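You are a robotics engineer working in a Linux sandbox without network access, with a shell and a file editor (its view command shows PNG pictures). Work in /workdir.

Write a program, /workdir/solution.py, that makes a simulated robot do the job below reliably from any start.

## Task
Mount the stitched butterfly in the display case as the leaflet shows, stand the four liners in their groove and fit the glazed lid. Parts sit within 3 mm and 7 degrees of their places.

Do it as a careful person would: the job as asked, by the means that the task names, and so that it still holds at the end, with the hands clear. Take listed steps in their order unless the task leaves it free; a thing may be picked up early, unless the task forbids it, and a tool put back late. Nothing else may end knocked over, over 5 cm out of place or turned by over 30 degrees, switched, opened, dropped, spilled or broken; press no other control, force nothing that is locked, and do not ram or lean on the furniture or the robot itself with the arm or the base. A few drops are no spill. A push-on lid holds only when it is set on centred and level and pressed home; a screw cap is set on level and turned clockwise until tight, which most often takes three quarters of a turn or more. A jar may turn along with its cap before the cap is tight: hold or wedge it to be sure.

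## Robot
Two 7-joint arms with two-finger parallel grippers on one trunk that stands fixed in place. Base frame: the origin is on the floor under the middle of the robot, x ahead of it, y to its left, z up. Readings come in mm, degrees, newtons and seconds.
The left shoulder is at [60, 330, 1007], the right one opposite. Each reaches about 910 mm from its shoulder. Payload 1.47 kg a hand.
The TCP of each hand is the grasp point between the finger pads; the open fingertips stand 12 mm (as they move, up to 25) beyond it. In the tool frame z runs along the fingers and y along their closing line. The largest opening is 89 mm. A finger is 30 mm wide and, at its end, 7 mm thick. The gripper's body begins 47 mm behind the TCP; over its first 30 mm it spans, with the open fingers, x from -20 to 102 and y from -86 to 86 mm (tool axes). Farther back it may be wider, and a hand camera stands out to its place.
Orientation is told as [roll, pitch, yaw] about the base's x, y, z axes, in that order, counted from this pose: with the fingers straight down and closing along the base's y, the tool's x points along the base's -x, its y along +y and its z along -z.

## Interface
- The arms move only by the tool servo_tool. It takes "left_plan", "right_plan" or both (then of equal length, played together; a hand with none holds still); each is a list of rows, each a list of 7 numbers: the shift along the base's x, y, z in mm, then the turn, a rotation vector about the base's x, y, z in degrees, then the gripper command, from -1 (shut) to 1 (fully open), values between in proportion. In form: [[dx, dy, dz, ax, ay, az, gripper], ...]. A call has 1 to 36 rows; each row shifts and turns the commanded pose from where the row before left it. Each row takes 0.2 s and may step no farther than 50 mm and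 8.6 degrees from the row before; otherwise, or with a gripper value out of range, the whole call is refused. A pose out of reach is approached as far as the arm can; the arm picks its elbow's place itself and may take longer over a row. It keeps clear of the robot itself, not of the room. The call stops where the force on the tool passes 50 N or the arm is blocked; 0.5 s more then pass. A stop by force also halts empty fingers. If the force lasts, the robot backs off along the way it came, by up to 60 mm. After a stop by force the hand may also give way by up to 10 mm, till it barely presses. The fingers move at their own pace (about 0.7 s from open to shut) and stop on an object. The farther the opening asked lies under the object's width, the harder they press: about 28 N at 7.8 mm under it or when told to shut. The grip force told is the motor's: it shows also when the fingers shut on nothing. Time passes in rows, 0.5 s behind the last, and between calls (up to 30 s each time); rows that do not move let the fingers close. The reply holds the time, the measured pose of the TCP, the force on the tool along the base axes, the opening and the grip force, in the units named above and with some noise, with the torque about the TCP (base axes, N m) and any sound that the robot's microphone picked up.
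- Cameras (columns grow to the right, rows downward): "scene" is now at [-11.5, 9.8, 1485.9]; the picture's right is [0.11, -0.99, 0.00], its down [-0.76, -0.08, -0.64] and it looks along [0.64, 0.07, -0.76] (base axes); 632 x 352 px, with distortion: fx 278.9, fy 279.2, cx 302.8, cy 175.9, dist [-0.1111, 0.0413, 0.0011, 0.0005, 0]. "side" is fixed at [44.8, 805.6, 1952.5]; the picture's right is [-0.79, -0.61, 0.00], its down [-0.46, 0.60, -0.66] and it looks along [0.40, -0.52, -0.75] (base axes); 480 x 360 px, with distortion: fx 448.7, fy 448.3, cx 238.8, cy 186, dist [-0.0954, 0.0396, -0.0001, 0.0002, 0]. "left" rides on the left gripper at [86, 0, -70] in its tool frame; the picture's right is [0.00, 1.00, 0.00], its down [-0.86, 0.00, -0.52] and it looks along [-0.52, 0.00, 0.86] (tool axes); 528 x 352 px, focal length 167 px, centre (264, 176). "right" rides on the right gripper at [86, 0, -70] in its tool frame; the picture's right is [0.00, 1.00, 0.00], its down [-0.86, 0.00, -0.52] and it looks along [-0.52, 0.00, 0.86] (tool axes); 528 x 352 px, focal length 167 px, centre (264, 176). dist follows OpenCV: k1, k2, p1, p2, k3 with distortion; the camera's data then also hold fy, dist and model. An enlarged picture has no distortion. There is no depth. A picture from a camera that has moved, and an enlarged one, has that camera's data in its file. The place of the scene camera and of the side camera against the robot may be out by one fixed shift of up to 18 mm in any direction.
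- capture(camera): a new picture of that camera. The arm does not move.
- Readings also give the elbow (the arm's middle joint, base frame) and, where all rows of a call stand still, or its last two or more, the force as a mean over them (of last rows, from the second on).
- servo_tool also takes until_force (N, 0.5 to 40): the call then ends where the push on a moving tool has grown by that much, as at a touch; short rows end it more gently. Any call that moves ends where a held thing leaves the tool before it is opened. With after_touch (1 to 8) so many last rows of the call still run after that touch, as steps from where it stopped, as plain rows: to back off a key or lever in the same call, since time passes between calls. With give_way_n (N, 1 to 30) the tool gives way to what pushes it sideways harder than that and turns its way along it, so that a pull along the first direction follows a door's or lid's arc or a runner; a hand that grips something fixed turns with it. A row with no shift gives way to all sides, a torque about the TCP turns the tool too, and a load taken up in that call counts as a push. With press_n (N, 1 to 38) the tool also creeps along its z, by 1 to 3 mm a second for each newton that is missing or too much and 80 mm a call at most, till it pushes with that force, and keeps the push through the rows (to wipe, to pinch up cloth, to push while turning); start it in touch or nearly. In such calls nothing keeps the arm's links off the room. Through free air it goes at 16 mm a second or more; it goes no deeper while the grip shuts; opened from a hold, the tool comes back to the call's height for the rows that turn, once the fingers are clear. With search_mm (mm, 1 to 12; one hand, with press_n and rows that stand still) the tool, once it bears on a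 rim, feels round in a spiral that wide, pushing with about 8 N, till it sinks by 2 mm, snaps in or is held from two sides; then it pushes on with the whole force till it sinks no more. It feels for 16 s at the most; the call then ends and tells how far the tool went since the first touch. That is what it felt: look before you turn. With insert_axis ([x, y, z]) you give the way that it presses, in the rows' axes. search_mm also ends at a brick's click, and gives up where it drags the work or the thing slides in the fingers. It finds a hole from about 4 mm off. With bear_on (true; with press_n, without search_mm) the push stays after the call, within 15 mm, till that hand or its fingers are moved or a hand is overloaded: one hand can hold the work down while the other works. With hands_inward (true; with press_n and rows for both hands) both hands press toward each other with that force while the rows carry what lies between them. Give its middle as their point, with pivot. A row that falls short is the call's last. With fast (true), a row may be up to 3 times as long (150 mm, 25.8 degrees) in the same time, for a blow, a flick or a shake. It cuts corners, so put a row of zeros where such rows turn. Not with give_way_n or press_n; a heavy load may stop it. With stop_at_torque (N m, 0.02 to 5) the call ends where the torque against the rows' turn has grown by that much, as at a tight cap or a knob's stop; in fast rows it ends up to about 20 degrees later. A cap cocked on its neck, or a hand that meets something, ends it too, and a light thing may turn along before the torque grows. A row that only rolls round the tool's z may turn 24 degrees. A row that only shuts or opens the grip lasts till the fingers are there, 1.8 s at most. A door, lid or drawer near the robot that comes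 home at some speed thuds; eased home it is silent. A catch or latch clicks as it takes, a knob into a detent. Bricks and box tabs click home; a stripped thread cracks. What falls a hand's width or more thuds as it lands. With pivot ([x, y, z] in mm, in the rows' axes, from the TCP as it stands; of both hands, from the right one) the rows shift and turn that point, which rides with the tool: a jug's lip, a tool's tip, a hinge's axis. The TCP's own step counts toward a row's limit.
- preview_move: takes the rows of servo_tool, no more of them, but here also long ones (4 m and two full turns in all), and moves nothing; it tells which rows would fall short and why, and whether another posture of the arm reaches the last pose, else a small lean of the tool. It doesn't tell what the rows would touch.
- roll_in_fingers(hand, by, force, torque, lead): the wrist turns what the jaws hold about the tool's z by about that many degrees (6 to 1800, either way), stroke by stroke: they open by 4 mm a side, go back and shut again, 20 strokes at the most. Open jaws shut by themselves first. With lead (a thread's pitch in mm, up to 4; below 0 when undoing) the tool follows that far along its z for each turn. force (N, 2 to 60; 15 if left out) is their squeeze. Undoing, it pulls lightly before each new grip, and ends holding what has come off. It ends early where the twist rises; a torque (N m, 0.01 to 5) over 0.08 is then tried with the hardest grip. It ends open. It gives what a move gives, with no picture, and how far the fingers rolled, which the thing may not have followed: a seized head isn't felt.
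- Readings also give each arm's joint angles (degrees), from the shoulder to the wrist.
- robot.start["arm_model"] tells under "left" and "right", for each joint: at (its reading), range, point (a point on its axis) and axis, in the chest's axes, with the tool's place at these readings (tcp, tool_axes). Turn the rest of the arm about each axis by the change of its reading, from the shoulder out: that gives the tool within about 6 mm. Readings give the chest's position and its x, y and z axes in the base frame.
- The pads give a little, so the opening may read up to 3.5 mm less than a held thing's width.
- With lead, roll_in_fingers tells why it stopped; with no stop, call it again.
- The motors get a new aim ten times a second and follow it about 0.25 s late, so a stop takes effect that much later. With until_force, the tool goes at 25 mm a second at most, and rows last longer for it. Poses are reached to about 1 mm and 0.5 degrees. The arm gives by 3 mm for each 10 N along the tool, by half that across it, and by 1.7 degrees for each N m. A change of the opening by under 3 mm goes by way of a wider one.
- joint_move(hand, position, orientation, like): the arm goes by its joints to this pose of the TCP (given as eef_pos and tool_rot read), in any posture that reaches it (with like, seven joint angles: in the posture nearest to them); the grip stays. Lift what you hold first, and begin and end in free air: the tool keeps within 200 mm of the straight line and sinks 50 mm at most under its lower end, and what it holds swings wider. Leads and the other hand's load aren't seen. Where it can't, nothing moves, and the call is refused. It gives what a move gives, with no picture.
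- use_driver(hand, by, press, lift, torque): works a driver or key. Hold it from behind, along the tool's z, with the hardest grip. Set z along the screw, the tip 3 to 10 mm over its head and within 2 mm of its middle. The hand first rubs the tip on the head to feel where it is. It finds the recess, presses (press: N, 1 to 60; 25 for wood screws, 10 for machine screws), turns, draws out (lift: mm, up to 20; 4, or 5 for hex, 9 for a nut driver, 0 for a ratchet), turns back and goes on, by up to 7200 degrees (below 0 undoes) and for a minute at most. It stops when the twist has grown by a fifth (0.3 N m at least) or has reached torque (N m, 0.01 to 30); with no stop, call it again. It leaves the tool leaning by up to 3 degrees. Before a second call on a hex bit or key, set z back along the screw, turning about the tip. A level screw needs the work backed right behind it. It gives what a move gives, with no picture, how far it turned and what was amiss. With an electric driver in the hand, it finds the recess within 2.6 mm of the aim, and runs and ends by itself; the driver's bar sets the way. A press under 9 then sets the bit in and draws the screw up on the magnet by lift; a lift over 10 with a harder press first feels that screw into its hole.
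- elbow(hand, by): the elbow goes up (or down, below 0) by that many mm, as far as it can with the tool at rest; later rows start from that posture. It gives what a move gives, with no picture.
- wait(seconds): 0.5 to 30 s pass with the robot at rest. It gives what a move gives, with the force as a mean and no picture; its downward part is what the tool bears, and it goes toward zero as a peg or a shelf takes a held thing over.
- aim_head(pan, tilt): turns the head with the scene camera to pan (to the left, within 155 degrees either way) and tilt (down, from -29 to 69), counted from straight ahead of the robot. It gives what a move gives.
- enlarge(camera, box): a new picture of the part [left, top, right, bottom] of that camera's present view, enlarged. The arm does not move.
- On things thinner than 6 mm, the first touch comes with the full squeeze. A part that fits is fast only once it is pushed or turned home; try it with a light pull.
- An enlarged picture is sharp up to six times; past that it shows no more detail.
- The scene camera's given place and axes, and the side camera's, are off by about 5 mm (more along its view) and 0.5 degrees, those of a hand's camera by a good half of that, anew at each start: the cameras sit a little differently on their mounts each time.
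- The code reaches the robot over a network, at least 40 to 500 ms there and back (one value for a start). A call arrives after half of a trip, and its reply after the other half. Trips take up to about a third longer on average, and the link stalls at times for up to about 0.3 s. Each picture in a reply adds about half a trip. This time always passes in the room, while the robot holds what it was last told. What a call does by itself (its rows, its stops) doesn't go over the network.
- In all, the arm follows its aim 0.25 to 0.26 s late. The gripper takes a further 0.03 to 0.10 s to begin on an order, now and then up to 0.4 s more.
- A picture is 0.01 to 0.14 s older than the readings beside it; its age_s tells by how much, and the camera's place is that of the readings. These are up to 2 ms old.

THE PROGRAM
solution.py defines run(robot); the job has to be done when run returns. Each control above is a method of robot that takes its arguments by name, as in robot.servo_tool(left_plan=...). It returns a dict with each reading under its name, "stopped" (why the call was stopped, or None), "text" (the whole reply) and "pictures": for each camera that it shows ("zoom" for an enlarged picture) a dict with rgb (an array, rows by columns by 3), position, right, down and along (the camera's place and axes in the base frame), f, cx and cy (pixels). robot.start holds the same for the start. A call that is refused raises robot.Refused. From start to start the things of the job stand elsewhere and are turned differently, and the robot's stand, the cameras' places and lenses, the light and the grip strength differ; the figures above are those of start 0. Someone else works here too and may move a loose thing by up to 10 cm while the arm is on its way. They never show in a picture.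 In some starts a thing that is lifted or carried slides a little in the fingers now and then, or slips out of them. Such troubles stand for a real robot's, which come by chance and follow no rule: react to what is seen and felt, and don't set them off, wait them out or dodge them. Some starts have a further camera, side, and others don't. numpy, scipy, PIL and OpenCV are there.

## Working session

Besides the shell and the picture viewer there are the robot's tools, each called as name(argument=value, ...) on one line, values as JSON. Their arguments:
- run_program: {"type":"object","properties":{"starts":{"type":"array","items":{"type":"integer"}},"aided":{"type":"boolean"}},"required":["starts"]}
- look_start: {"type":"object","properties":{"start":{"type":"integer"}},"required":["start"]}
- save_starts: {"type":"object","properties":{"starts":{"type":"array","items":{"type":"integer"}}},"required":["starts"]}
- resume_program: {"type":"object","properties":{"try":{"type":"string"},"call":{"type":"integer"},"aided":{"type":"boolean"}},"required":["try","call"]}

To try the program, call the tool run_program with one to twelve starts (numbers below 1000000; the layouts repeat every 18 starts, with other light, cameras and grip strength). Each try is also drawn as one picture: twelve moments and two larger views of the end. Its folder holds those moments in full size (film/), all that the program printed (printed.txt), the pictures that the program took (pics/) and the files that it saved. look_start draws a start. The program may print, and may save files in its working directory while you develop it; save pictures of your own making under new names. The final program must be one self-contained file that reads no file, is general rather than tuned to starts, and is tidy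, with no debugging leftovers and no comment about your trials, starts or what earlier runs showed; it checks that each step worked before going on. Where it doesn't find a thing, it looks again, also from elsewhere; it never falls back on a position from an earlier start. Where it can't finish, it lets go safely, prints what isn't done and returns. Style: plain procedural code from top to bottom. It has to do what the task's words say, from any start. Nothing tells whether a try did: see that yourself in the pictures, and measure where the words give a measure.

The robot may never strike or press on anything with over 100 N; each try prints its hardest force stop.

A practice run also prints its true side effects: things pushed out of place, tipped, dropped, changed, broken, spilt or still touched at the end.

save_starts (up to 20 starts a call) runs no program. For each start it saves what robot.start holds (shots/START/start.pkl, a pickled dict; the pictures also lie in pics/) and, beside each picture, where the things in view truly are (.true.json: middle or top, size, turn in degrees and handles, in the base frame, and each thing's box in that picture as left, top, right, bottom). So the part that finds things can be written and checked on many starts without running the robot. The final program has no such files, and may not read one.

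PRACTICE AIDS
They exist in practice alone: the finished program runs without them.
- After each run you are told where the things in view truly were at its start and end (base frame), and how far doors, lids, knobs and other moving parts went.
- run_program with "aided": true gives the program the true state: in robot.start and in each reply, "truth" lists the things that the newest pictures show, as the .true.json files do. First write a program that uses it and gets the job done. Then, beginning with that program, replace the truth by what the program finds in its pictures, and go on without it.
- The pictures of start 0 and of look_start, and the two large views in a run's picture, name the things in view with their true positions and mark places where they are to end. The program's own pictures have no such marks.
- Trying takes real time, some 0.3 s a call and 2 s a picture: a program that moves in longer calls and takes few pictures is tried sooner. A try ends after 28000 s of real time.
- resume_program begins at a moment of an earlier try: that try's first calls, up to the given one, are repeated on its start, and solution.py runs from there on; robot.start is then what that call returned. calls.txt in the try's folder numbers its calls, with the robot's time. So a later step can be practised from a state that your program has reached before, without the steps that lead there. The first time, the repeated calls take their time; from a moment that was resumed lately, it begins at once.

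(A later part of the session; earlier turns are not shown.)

View /workdir/pics/c.png

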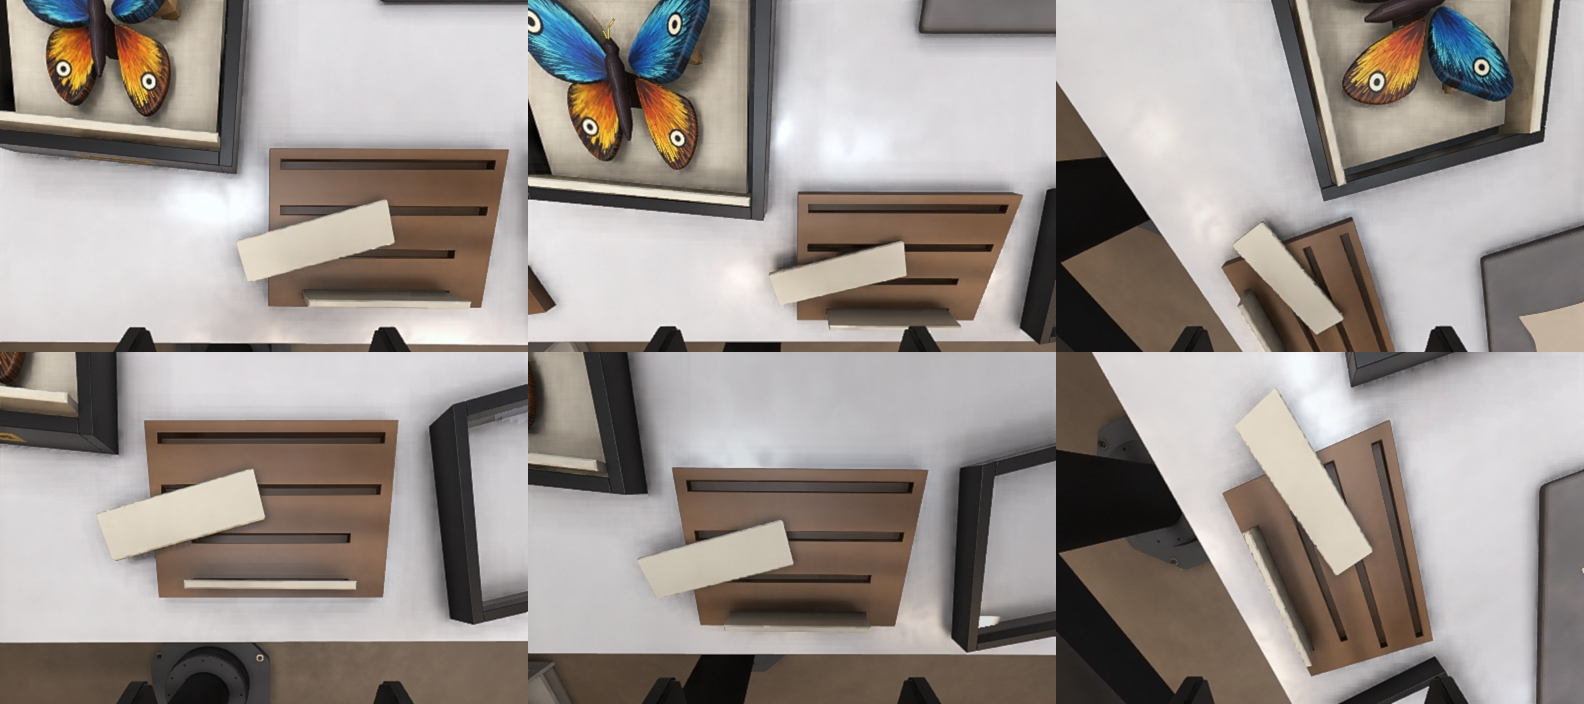

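```bash
cd /workdir/src; wc -l *; cat 0_head.py 1_shapes.py 2_vision.py 3_wings.py
```

```text
   92 0_head.py
  112 1_shapes.py
  164 2_vision.py
  169 3_wings.py
  160 4_robot.py
  284 5_find.py
  260 6_hold.py
  328 7_job.py
 1569 total
"""Mounts the butterfly in the display case, stands the liners in their groove and fits the lid.

Poses are 4x4 matrices in the base frame (mm, degrees). A thing's frame lies in the middle of its underside,
with x along its long side and z up. A hand's frame lies at the TCP, with x along the closing line,
y toward its camera and z back along the fingers.
"""
from contextlib import suppress
from itertools import combinations, product

import cv2
import numpy as np
from numpy.linalg import inv, norm
from scipy.ndimage import map_coordinates
from scipy.optimize import least_squares, nnls
from scipy.spatial import ConvexHull
from scipy.spatial.transform import Rotation

STATE = {}


# ---------------------------------------------------------------- geometry

def shift(x=0, y=0, z=0):
    pose = np.eye(4)
    pose[:3, 3] = x, y, z
    return pose


def turn(x=0, y=0, z=0):
    pose = np.eye(4)
    pose[:3, :3] = Rotation.from_rotvec([x, y, z], degrees=True).as_matrix()
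    return pose


def carry(pose, points):
    return np.asarray(points, float) @ pose[:3, :3].T + pose[:3, 3]


def nudged(pose, change):
    return pose @ shift(*change[:3]) @ turn(*change[3:])


def rotvec(matrix):
    return Rotation.from_matrix(matrix[:3, :3]).as_rotvec(degrees=True)


def offset(first, second):
    """The shift and turn that lead from the first pose to the second, in the first one's axes."""
    between = inv(first) @ second
    return np.r_[between[:3, 3], rotvec(between)]


def wrapped(angle, period=360):
    return (angle + period / 2) % period - period / 2


def heading(pose):
    """The part of a pose's turn that goes about the vertical."""
    return np.degrees(np.arctan2(pose[1, 0] - pose[0, 1], pose[0, 0] + pose[1, 1]))


def lean(pose):
    return np.degrees(np.arccos(np.clip(pose[2, 2], -1, 1)))


def upright(pose, z=None):
    return shift(pose[0, 3], pose[1, 3], pose[2, 3] if z is None else z) @ turn(z=heading(pose))


def gap(first, second):
    """The distance between two convex solids."""
    spans = (first[:, None] - second).reshape(-1, 3)
    return nnls(np.vstack([spans.T, np.full(len(spans), 1e4)]), np.array([0, 0, 0, 1e4]), maxiter=1000)[1]


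def crowding(firsts, seconds, margin):
    """By how much, in sum, solids of two lists come nearer to each other than the margin."""
    bounds = [np.array([[solid.min(0), solid.max(0)] for solid in group]) for group in (firsts, seconds)]
    apart = np.maximum(bounds[0][:, None, 0] - bounds[1][:, 1], bounds[1][:, 0] - bounds[0][:, None, 1]).max(2)
    return sum(max(0, margin - gap(firsts[one], seconds[two])) for one, two in np.argwhere(apart < margin))


def solve(misfit, spread, noise):
    """The change that makes the misfits smallest, outliers aside; spread tells how far each unknown may be off."""
    spread = np.asarray(spread, float)
    free = np.eye(len(spread))[spread > 0] * spread

    def costs(unknown):
        error = misfit(unknown @ free) / noise
        return np.r_[np.sign(error) * np.sqrt(np.log1p(error ** 2)), unknown]
    return least_squares(costs, np.zeros(len(free)), method="lm", xtol=1e-4, ftol=1e-4).x @ free


# ---------------------------------------------------------------- the things; a shape is a list of convex solids

def box(xs, ys, zs):
    return np.array([[x, y, z] for x in xs for y in ys for z in zs], float)


def slab(length, width, low, high, x=0, y=0):
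    return box((x - length / 2, x + length / 2), (y - width / 2, y + width / 2), {low, high})


def walls(length, width, thick, low, high):
    return ([slab(length, thick, low, high, y=side * (width - thick) / 2) for side in (-1, 1)]
            + [slab(thick, width, low, high, x=side * (length - thick) / 2) for side in (-1, 1)])


def ring(radius, count=16):
    angles = np.arange(count) * 2 * np.pi / count
    return radius * np.stack([np.cos(angles), np.sin(angles), 0 * angles], 1)


def spindle(*stations):
    return np.vstack([ring(radius)[:, [0, 2, 1]] * [1, 1, 1.2] + [0, y, 28] for y, radius in stations])


def wing(side, colour, top, outline, eye, root, slot, grip, width, heel):
    """A wing from the measures of the left one; side is 1 for that and -1 for its mirror image."""
    mirror = np.array([side, 1, 1])
    outline = np.c_[np.reshape(outline, (-1, 2)), np.zeros(len(outline) // 2)] * mirror
    return {"kind": "wing", "hand": "left", "pattern": (colour, 48, 28, 0, 26), "top": top, "outline": outline,
            "shape": [np.vstack([outline + [0, 0, top], outline + [0, 0, top - 7]]), slab(20, 12, 8, top - 7), slab(14, 5, 0, 8)],
            "eye": [*eye, 0] * mirror, "root": [*root, 0] * mirror, "seat": shift(side * slot[0], slot[1], FLOOR),
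            "foot": slab(14, 5, 0, 0), "rim": PAD, "heel": (shift(z=heel[0]) @ turn(z=90) @ turn(x=180), heel[1]), "width": width,
            "grip": shift(side * grip[0], grip[1], top - grip[2]) @ turn(z=side * grip[3])}


def liner(length, row, seat, rim):
    return {"kind": "liner", "hand": "right", "top": 37, "length": length, "stand": shift(0, row, GROOVE), "seat": seat, "rim": rim,
            "foot": slab(length, 6, 0, 0),
            "shape": [np.vstack([slab(length, 6, 1, 36), slab(length - 2, 4, 0, 37)])],
            "strip": np.vstack([slab(length, 6, 36, 36), slab(length - 2, 4, 37, 37)]),
            "heel": (shift(z=12) @ turn(z=90) @ turn(x=180), 6), "grip": shift(z=28) @ turn(z=90), "width": 6}


GROOVE, FLOOR, PAD, WALL, LINED = 4.5, 6, 14, 32, 42
HIND = {"colour": "orange", "top": 19, "eye": (-5.25, -7.8), "root": (17.2, 25), "slot": (-24.8, -18.8),
        "grip": (-0.9, 5.2, 7.5, -8.5), "width": 35, "heel": (6.5, 5),
        "outline": (18.5, 26, 19, 23, 13.8, -9.8, 10, -19.7, 5, -26.8, -0.8, -29.4, -6.5, -26.8, -12, -20.8,
                    -16, -12.5, -18.6, 2.2, -17.5, 11, -13.8, 17.4, 15.5, 26.5)}
FORE = {"colour": "blue", "top": 26, "eye": (-9.3, 4.8), "root": (29.9, -14.7), "slot": (-38.15, 22.65),
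        "grip": (0.2, -2.7, 5.5, 48), "width": 37.5, "heel": (15, 12),
        "outline": (30.9, -13.1, 23.5, 1.2, 14.7, 10, 3.7, 18.2, -7.3, 22.6, -18.3, 24.5, -24.8, 23, -28.2, 16.8,
                    -12.3, -15.1, -6.2, -20.6, 0.4, -22.5, 9.2, -22.7, 19.1, -20.6, 27.9, -16.4)}
THINGS = {
    "left hind wing": wing(1, **HIND),
    "right hind wing": wing(-1, **HIND),
    "left fore wing": wing(1, **FORE),
    "right fore wing": wing(-1, **FORE),
    "body": {"kind": "body", "hand": "left", "top": 34, "seat": shift(z=FLOOR), "rim": PAD, "grip": shift(z=23.5), "width": 10,
             "pattern": ("plum", 48, 8, 0, 30), "foot": slab(5, 14, 0, 0), "heel": (shift(z=16) @ turn(x=180), 8),
             "shape": [spindle((-30.1, 0.85), (-19.6, 4), (-4.3, 4.6), (0.6, 3.65)),
                       spindle((0.6, 3.65), (5.2, 4.95), (13, 4.8), (17.6, 2.8)),
                       spindle((17.6, 2.8), (21.2, 4.1), (25.2, 0.85)),
                       slab(7.9, 19.8, 7.9, 26), np.vstack([slab(5, 13.6, 1, 7.9), slab(3, 11.6, 0, 0)])]},
    "far liner": liner(169, 54, shift(0, 66.75, GROOVE), WALL),
    "near liner": liner(169, 18, shift(0, -66.75, GROOVE), WALL),
    "left liner": liner(126, -18, shift(-81.75, 0, GROOVE) @ turn(z=90), LINED),
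    "right liner": liner(126, -54, shift(81.75, 0, GROOVE) @ turn(z=90), LINED),
    "lid": {"kind": "lid", "hand": "right", "top": 28, "seat": shift(z=WALL), "rim": LINED, "foot": slab(172, 142, 0, 0),
            "shape": walls(190, 160, 9, 0.5, 28), "grip": shift(0, -75.5, 17) @ turn(z=90), "width": 9,
            "pattern": ("dark", 190, 160, 10, 16)},
    "case": {"kind": "case", "pattern": ("dark", 190, 160, 10, 16),
             "shape": [np.vstack(parts) for parts in zip(walls(190.3, 160.3, 10, PAD, WALL), walls(190.3, 160.3, 16.6, PAD, PAD),
                                                         walls(190.3, 160.3, 0.1, 0, 0))]
             + [slab(14.6, 5.6, PAD, PAD, side * x, y) for x, y in (HIND["slot"], FORE["slot"]) for side in (-1, 1)]
             + [slab(5.6, 14.6, PAD, PAD)]},
    "block": {"kind": "block", "shape": [slab(190, 132, 0, 14)], "pattern": ("brown", 190, 132, 0, 14)},
    "board": {"kind": "board", "shape": [slab(200, 180, 0, 14)], "pattern": ("brown", 200, 180, 0, 14)},
}
WINGS, LINERS = [[name for name in THINGS if name.endswith(kind)] for kind in ("wing", "liner")]
BUTTERFLY = [*WINGS, "body"]
PARTS = [*BUTTERFLY, *LINERS, "lid"]


def solids(name, pose):
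    return [carry(pose, solid) for solid in THINGS[name]["shape"]]


def corners(name, pose):
    return np.vstack(solids(name, pose))


def middle(name, pose):
    points = corners(name, np.eye(4))
    return carry(pose, (points.min(0) + points.max(0)) / 2)


def finger_length(width):
    """How far the fingertips stand beyond the TCP at this opening."""
    return np.interp(width, [0, 22, 44, 62, 89], [24.6, 25, 23.8, 20.8, 12])


def gripper(pose, width):
    tip, pad = -finger_length(width), width / 2
    half = [box((pad, pad + 6.5), (-16, 16), (tip, tip + 40)), box((pad, pad + 13), (-9, 9), (tip + 7, tip + 45)),
            np.vstack([box((pad, pad + 16), (-10, 10), [tip + 40]), box((pad + 5, pad / 1.5 + 58), (-10, 10), [tip + 70])])]
    return [carry(pose, solid * [side, 1, 1]) for solid in half for side in (-1, 1)]


def housing(pose):
    """Solids around a hand's camera and its body."""
    return [carry(pose, slab(40, 40, 55, 90, y=90)), carry(pose, np.vstack([ring(40, 8) + [0, 0, 50], ring(55, 8) + [0, 0, 250]]))]

# ---------------------------------------------------------------- pictures

def read_picture(shot, camera):
    given = shift(*shot["position"])
    given[:3, :3] = Rotation.from_matrix(np.stack([shot["right"], shot["down"], shot["along"]], 1)).as_matrix()
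    rgb = cv2.GaussianBlur(shot["rgb"].astype(np.float32), (0, 0), 0.6)
    return {"given": given, "pose": nudged(given, STATE["mount"][camera]), "f": shot["f"],
            "centre": np.array([shot["cx"], shot["cy"]]) - 0.5, "rgb": rgb, "gray": rgb.mean(2), "blockers": []}


def shaded(pics, weights):
    """The pictures, with their brightness mixed from red, green and blue in this way."""
    return [{**pic, "gray": pic["rgb"] @ np.float32(weights)} for pic in pics]


def without(pics, covered):
    """The pictures, with what these solids cover left out of any fit."""
    return [{**pic, "blockers": pic["blockers"] + covered} for pic in pics]


def project(pic, points):
    seen = carry(inv(pic["pose"]), points)
    return pic["centre"] + pic["f"] * seen[..., :2] / np.maximum(seen[..., 2:], 5)


def on_plane(pic, pixels, plane):
    """Where the rays through these pixels meet the plane z = 0 of a frame, in that frame."""
    camera = inv(plane) @ pic["pose"]
    rays = np.c_[(pixels - pic["centre"]) / pic["f"], np.ones(len(pixels))] @ camera[:3, :3].T
    return camera[:3, 3] - rays * camera[2, 3] / rays[:, 2:]


def plan_grid(half, step):
    """The points of a square plan view that reaches so far from a frame's origin."""
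    ticks = np.arange(-round(half / step), round(half / step) + 1) * step
    return np.stack(np.broadcast_arrays(ticks[None], -ticks[:, None], 0.0), -1)


def plan_view(pic, plane, grid):
    pixels = project(pic, carry(plane, grid)).astype(np.float32)
    return cv2.remap(pic["rgb"], pixels[..., 0], pixels[..., 1], cv2.INTER_LINEAR, borderValue=(np.nan,) * 3)


def hull(pic, solid):
    """A solid's outline in a picture: the corners' numbers, their pixels and the outward normals of the sides."""
    pixels = project(pic, solid)
    order = cv2.convexHull(pixels.astype(np.float32), returnPoints=False).ravel()
    sides = np.roll(pixels[order], -1, 0) - pixels[order]
    return order, pixels[order], sides[:, ::-1] * [1, -1] / (norm(sides, axis=1)[:, None] + 1e-9)


def outside(outline, pixels):
    _, corners, normals = outline
    return (pixels @ normals.T - (corners * normals).sum(1)).max(1)


def outline_points(shape, cover, pose, pic):
    """Points along a shape's outline where nothing covers it, their outward normals and the size of a pixel there."""
    hulls = [hull(pic, carry(pose, solid)) for solid in shape]
    points, normals, owners = [], [], []
    for number, (solid, (order, _, out)) in enumerate(zip(shape, hulls)):
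        for first, second, normal in zip(solid[order], solid[np.roll(order, -1)], out):
            count = round(0.9 * norm(second - first) ** 0.65)
            points += [first + (second - first) * (k + 1) / (count + 1) for k in range(count)]
            normals += [normal] * count
            owners += [number] * count
    points, normals = np.array(points), np.array(normals)
    pixels = project(pic, carry(pose, points))
    size = carry(inv(pic["pose"]) @ pose, points)[:, 2] / pic["f"]
    seen = (size > 0) & (pixels > 4).all(1) & (pixels < np.array(pic["gray"].shape[::-1]) - 5).all(1)
    for number, outline in enumerate(hulls):
        seen &= (outside(outline, pixels + 2 * normals) > 0) | (np.array(owners) == number)
    for solid in pic["blockers"] + [carry(pose, solid) for solid in cover]:
        seen &= outside(hull(pic, solid), pixels) * size > 1
    return points[seen], normals[seen], size[seen]


def contrast(pic, pixels, outward, tone):
    """The step in brightness across these pixels. Tone is -1 for a dark thing, 1 for a light one, 0 for either."""
    inner, outer = [map_coordinates(pic["gray"], (pixels + side * outward).T[::-1], order=1, mode="nearest").T for side in (-1, 1)]
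    return np.maximum(tone * (inner - outer), 0) if tone else np.abs(inner - outer)


def edge_marks(shape, tone, cover, pose, pic, reach):
    """Looks for edges across a shape's outline, so far to either side."""
    points, normals, size = outline_points(shape, cover, pose, pic)
    pixels = project(pic, carry(pose, points))
    steps = np.linspace(-1, 1, 41) * np.maximum(reach / size, 2.5)[:, None]
    rise = contrast(pic, pixels[:, None] + normals[:, None] * steps[..., None], 0.8 * normals[:, None], tone)
    best = (rise * (1 - 0.4 * np.linspace(-1, 1, 41) ** 2)).argmax(1)
    peak, place = [values[np.arange(len(points)), best][:, None] for values in (rise, steps)]
    weight = np.maximum(rise - 0.6 * peak, 0) * (np.abs(steps - place) < 2.5) + 1e-9
    found = pixels + normals * ((weight * steps).sum(1) / weight.sum(1))[:, None]
    sharp = (peak[:, 0] > 5) & (best > 0) & (best < 40)
    return {"points": points[sharp], "normals": normals[sharp], "found": found[sharp], "size": size[sharp],
            "sought": len(points)}


def edge_misfit(marks, pose, pic):
    return ((project(pic, carry(pose, marks["points"])) - marks["found"]) * marks["normals"]).sum(1) * marks["size"]


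def fit(outlines, pose, pics, spread, reach):
    """Draws outlines (shape, tone, cover) onto their edges in the pictures. Gives the pose and the share that matches."""
    for now in [r for r in (16, 10, 6, 4, 2.5, 1.5, 1) if r <= reach]:
        marks = [(edge_marks(*outline, pose, pic, now), pic) for outline in outlines for pic in pics]
        pose = nudged(pose, solve(lambda change: np.concatenate(
            [edge_misfit(m, nudged(pose, change), pic) for m, pic in marks]), spread, now / 5))
    hits = sum((np.abs(edge_misfit(m, pose, pic)) < 0.35 + m["size"] / 2).sum() for m, pic in marks)
    return pose, hits / max(20, sum(m["sought"] for m, _ in marks))


def best_fit(results):
    return max(results, key=lambda result: result[1])


def tint(view, pic, colour):
    """How well each point in a view of a picture has this colour, from 0 to 1."""
    white = np.median(pic["rgb"][pic["gray"] >= np.percentile(pic["gray"], 65)], 0)
    red, green, blue = np.moveaxis(np.nan_to_num(view / white, nan=0.7), 2, 0)
    warmth = (red - blue) / (red + blue + 0.05)
    amounts = {"dark": [(0.47 - np.maximum(red, blue)) / 0.15, (0.27 - np.abs(warmth)) / 0.08],
               "plum": [(0.38 - red) / 0.1, ((red - green) / (red + green + 0.02) - 0.015) / 0.04, (0.2 - warmth) / 0.08],
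               "brown": [(warmth - 0.04) / 0.08, (0.68 - green) / 0.1, (red - 0.2) / 0.08],
               "cream": [(green - 0.2) / 0.12, (0.29 - warmth) / 0.05, (warmth - 0.012) / 0.02],
               "orange": [(warmth - 0.33) / 0.12, (red - 0.4) / 0.15],
               "blue": [(-warmth - 0.08) / 0.12]}[colour]
    return np.clip(np.min(amounts, 0), 0, 1).astype(np.float32)


def front_edge(pic):
    """How far ahead of the robot the light table top begins."""
    points = np.stack(np.broadcast_arrays(np.arange(200.0, 700, 2)[:, None], np.arange(-520.0, 400, 10), STATE["table"]), -1)
    light = np.percentile(np.nan_to_num(plan_view(pic, shift(), points)).min(2), 80, axis=1)
    return points[light < 0.8 * np.median(light[-40:]), 0, 0].max(initial=200)


def sightings(name, pic, around, half, least=0.2):
    """Rough poses of what has a thing's colour and size in a picture, the best first."""
    colour, length, width, band, height = THINGS[name]["pattern"]
    step, margin = (4, 20) if length > 100 else (2, 8)
    plane = shift(around[0], around[1], STATE["table"] + height)
    grid, small = plan_grid(half + length / 2, step), plan_grid(0.7 * length + 2 * margin, step)
    values = tint(plan_view(pic, plane, grid), pic, colour)
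    headings, scores = np.arange(-180, 0, 5), []
    for angle in headings:
        local = carry(turn(z=-angle), small)[..., :2]
        beyond = np.abs(local) - [length / 2, width / 2]
        depth, end = beyond.max(2), beyond.argmax(2)
        border = (depth > 0.5 * margin) & (depth < 1.5 * margin)
        regions = [(depth < 0) & (depth > -(band or width))]
        regions += [border | (depth < -band - margin)] if band else [
            border & (end == axis) & (side * local[..., axis] > 0) for axis in (0, 1) for side in (-1, 1)]
        own, *near = [cv2.filter2D(values, -1, np.float32(region / region.sum())) for region in regions]
        scores.append(own - (np.max(near, 0) + np.mean(near, 0)) / 2)
    on_table = (norm(grid, axis=2) < half) & (grid[..., 0] + around[0] > STATE["edge"] + 10)
    best, poses = np.max(scores, 0) * on_table, []
    while len(poses) < 4 and best.max() > least:
        spot = np.unravel_index(best.argmax(), best.shape)
        poses.append(plane @ shift(*grid[spot][:2], -height) @ turn(z=headings[np.argmax([s[spot] for s in scores])]))
        best[norm(grid - grid[spot], axis=2) < 0.85 * length] = 0
    return poses


# ---------------------------------------------------------------- the stitching of the wings

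def stitches(pic, face, region):
    """Distinct spots of the stitching, seen on a plane within a polygon: their pixels and their looks."""
    grid = plan_grid(48, 0.2)
    view = np.nan_to_num(plan_view(pic, face, grid)).mean(2)
    view -= cv2.GaussianBlur(view, (0, 0), 8)
    view /= np.sqrt(cv2.GaussianBlur(view ** 2, (0, 0), 12) + 16)
    mask = np.zeros(view.shape, np.uint8)
    cv2.fillConvexPoly(mask, cv2.convexHull(np.int32(region[:, :2] * [5, -5] + 240)), 255)
    spots, looks = cv2.SIFT_create(1500, enable_precise_upscale=True).detectAndCompute(
        np.clip(128 + 45 * view, 0, 255).astype(np.uint8), mask)
    places = (np.array([[*spot.pt, 240] for spot in spots]).reshape(-1, 3) - 240) * [0.2, -0.2, 0]
    return {"places": places, "pixels": project(pic, carry(face, places)), "looks": looks}


def pair_up(first, second):
    """The numbers of the spots that are alike in two sets and agree on one flat surface."""
    if min(len(first["places"]), len(second["places"])) < 12:
        return [], []
    pairs = np.array([[best.queryIdx, best.trainIdx] for best, rival
                      in cv2.BFMatcher().knnMatch(first["looks"], second["looks"], k=2)
                      if best.distance < 0.82 * rival.distance], int).reshape(-1, 2)
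    pairs = pairs[np.unique(second["places"][pairs[:, 1]].round(1), axis=0, return_index=True)[1]]
    if len(pairs) < 12:
        return [], []
    _, agree = cv2.findHomography(first["places"][pairs[:, 0], :2], second["places"][pairs[:, 1], :2], cv2.RANSAC, 0.5)
    return pairs[agree.ravel() > 0].T


def surface(pics, face, region):
    """The plane of a wing's face from two pictures, or None."""
    for _ in range(2):
        first, second = [stitches(pic, face, region) for pic in pics]
        ones, twos = pair_up(first, second)
        if len(ones) < 12:
            return None
        face = nudged(face, solve(lambda change: (
            on_plane(pics[0], first["pixels"][ones], nudged(face, change))
            - on_plane(pics[1], second["pixels"][twos], nudged(face, change)))[:, :2].ravel(), [0, 0, 30, 60, 60, 0], 0.4))
    return face


def read_wing(pic, face, names):
    """Tells which wing lies on this plane, by its eye and the fan of its stitches. Gives its name and pose, or None."""
    grid = plan_grid(80, 0.2)
    gray = np.nan_to_num(plan_view(pic, face, grid)).min(2)
    radius = norm(plan_grid(6.2, 0.2), axis=2)
    likeness = cv2.matchTemplate(gray[200:-200, 200:-200], np.float32((radius > 2.25) & (radius < 4.7)), cv2.TM_CCOEFF_NORMED)
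    spot = np.array(np.unravel_index(likeness.argmax(), likeness.shape)) + 200 + len(radius) // 2
    eye, share = fit([([ring(4.7)], 1, [])], face @ shift(*grid[tuple(spot)]), [pic], [1, 1, 0, 0, 0, 0], 1)
    if likeness.max() < 0.55 or share < 0.6:
        return None
    gray = np.nan_to_num(plan_view(pic, eye, plan_grid(50, 0.2))).mean(2)
    slope = cv2.Scharr(gray, -1, 1, 0) - 1j * cv2.Scharr(gray, -1, 0, 1)
    real, imaginary, power = [cv2.GaussianBlur(part, (0, 0), 4) for part in ((slope ** 2).real, (slope ** 2).imag, np.abs(slope) ** 2)]
    grain = -(real + 1j * imaginary) / (power + 0.05 * np.median(power[150:350, 150:350]) + 100)
    angles, options = np.radians(np.arange(0, 360, 0.2)), []
    for name in names:
        thing = THINGS[name]
        polygon = np.float32(thing["outline"][:, :2])
        points = np.array([point for point in plan_grid(30, 1.5).reshape(-1, 3)
                           if cv2.pointPolygonTest(polygon, tuple(point[:2]), True) > 2 and norm(point - thing["eye"]) > 8])
        fan = (points - thing["root"]) @ [1, 1j, 0]
        places = np.outer(np.exp(1j * angles), (points - thing["eye"]) @ [1, 1j, 0])
        seen = map_coordinates(grain, [250 - 5 * places.imag, 250 + 5 * places.real], order=1)
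        agree = (seen * np.conj(np.outer(np.exp(1j * angles), fan / np.abs(fan)) ** 2)).real.mean(1)
        options.append((agree.max(), name, np.degrees(angles[agree.argmax()])))
    agree, name, angle = max(options)
    thing = THINGS[name]
    return (name, eye @ turn(z=angle) @ shift(*-thing["eye"][:2], -thing["top"])) if agree > 0.58 else None


def learn_wing(name, pose, pic):
    STATE["stitches"][name] = stitches(pic, pose @ shift(z=THINGS[name]["top"]), THINGS[name]["outline"] * 0.93)


def match_misfit(matches, face):
    return np.concatenate([(project(pic, carry(face @ side, places)) - pixels).ravel() * norm(face[:3, 3] - pic["pose"][:3, 3]) / pic["f"]
                           for places, pixels, side, pic in matches])


def follow_wing(name, pose, pics):
    """The pose of a wing whose stitching, the same on both faces, has been learnt; None if no picture shows it near this pose."""
    known, thing = STATE["stitches"][name], THINGS[name]
    face = pose @ shift(z=thing["top"])
    for region in (ring(45), thing["outline"]):
        matches = []
        for pic in pics:
            side = shift(z=-7.3 if carry(inv(face), pic["pose"][:3, 3])[2] < 0 else 0)
            seen = stitches(pic, face @ side, region)
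            ones, twos = pair_up(known, seen)
            if len(ones) >= 12:
                matches.append((known["places"][ones], seen["pixels"][twos], side, pic))
        if not matches:
            return None
        places, pixels, side, pic = max(matches, key=lambda match: len(match[0]))
        _, spins, shifts, _ = cv2.solvePnPGeneric(places, (pixels - pic["centre"]) / pic["f"], np.eye(3), None, flags=cv2.SOLVEPNP_IPPE)
        faces = [face] + [pic["pose"] @ shift(*place.ravel()) @ turn(*np.degrees(spin.ravel())) @ inv(side)
                          for spin, place in zip(spins, shifts) if np.isfinite([spin, place]).all()]
        for noise in (5, 0.2):
            faces = [nudged(face, solve(lambda change: match_misfit(matches, nudged(face, change)), [30] * 6, noise)) for face in faces]
        face = min(faces, key=lambda face: np.abs(match_misfit(matches, face)).mean())
    return face @ shift(z=-thing["top"])


def match_wing(name, spot, pic):
    """The pose of a learnt wing that lies at any slant near a spot, or None."""
    facing = shift(*spot - pic["pose"][:3, 3]) @ pic["pose"] @ turn(x=180)
    for slant, count in ((0, 1), (45, 4), (180, 1), (135, 4), (65, 7)):
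        for angle in np.arange(count) * 180 / count:
            pose = follow_wing(name, facing @ turn(z=angle) @ turn(x=slant) @ shift(z=-THINGS[name]["top"]), [pic])
            if pose is not None:
                return pose
    return None


# ---------------------------------------------------------------- liners that lie loose

def straight_edges(first, second):
    """The ends of the long straight edges just over the table that two pictures may have in common."""
    sights = []
    for pic in (first, second):
        lines = cv2.createLineSegmentDetector(quant=1).detect(np.uint8(pic["gray"]))[0]
        ends = np.zeros((0, 2, 2)) if lines is None else lines.reshape(-1, 2, 2)
        ends = (ends[norm(ends[:, 0] - ends[:, 1], axis=1) > 55] - pic["centre"]) / pic["f"]
        sights.append(np.dstack([ends, np.ones((len(ends), 2))]) @ pic["pose"][:3, :3].T)
    start, base = first["pose"][:3, 3], second["pose"][:3, 3] - first["pose"][:3, 3]
    for one, two in product(*sights):
        here = start + one * (base @ np.cross(*two) / (one @ np.cross(*two)))[:, None]
        there = start + base - two * (base @ np.cross(*one) / (two @ np.cross(*one)))[:, None]
        ends = np.vstack([here, there])
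        ends = ends[np.argsort(ends @ (here[1] - here[0]))]
        overlap = norm(here[1] - here[0]) + norm(there[1] - there[0]) - norm(ends[3] - ends[0])
        if np.abs(ends[:, 2] - STATE["table"] - 38).max() < 42 and overlap > 20:
            yield ends[[0, 3]]


def likeness(name, poses, pic):
    """How much a picture looks like a liner at each of these poses: edges along its outline, and cream within."""
    half = THINGS[name]["length"] / 2
    lines = np.array([np.linspace([-0.9 * half, y, z], [0.9 * half, y, z], 9)
                      for y, z in ((-3, 1), (3, 1), (-3, 36), (3, 36), (0, 9), (0, 18), (0, 28))]
                     + [np.linspace([x, y, 4], [x, y, 33], 9) for x in (-half, half) for y in (-3, 3)])
    pixels = project(pic, np.einsum("nij,lkj->nlki", poses[:, :3, :3], lines) + poses[:, None, None, :3, 3])
    along = pixels[:, :, -1:] - pixels[:, :, :1]
    across = along[..., ::-1] * [1, -1] / norm(along, axis=-1, keepdims=True)
    steps = np.minimum(contrast(pic, pixels, 2 * across, 0) / 14, 1).mean(2)
    sides = np.take_along_axis(steps, np.argsort((pixels[:, :4, 4] * across[:, :1, 0]).sum(2))[:, [0, 3]], 1)
    cream = map_coordinates(pic["cream"], pixels[:, 4:7].T[::-1], order=1).mean((0, 1))
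    return cream * (sides.sum(1) + (steps[:, 7:9].max(1) + steps[:, 9:].max(1)) / 2) / 3


def liner_guesses(name, pics):
    """Poses of a liner that has one of the straight edges in these pictures, with their likeness, the best first."""
    pics = [{**pic, "cream": tint(cv2.GaussianBlur(pic["rgb"], (0, 0), 1), pic, "cream")} for pic in shaded(pics, [0, 0, 1])]
    rolls = np.array([turn(x=roll) @ shift(0, y, -36) for roll in range(0, 360, 10) for y in (-3, 3)])
    guesses = []
    for first, last in [edge for pair in combinations(pics, 2) for edge in straight_edges(*pair)]:
        x, y, z = last - first
        spare = (THINGS[name]["length"] - norm(last - first)) / 2
        edge = shift(*(first + last) / 2) @ turn(z=np.degrees(np.arctan2(y, x))) @ turn(y=-np.degrees(np.arctan2(z, np.hypot(x, y))))
        poses = np.concatenate([edge @ shift(slide) @ rolls for slide in (-spare, 0, spare)])
        poses = poses[(poses @ [0, 0, 18.5, 1])[:, 2] > STATE["table"]]
        if spare > -3 and len(poses):
            shares = np.mean([likeness(name, poses, pic) for pic in pics], 0)
            guesses.append((poses[shares.argmax()], shares.max()))
    return sorted(guesses, key=lambda guess: -guess[1])
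```

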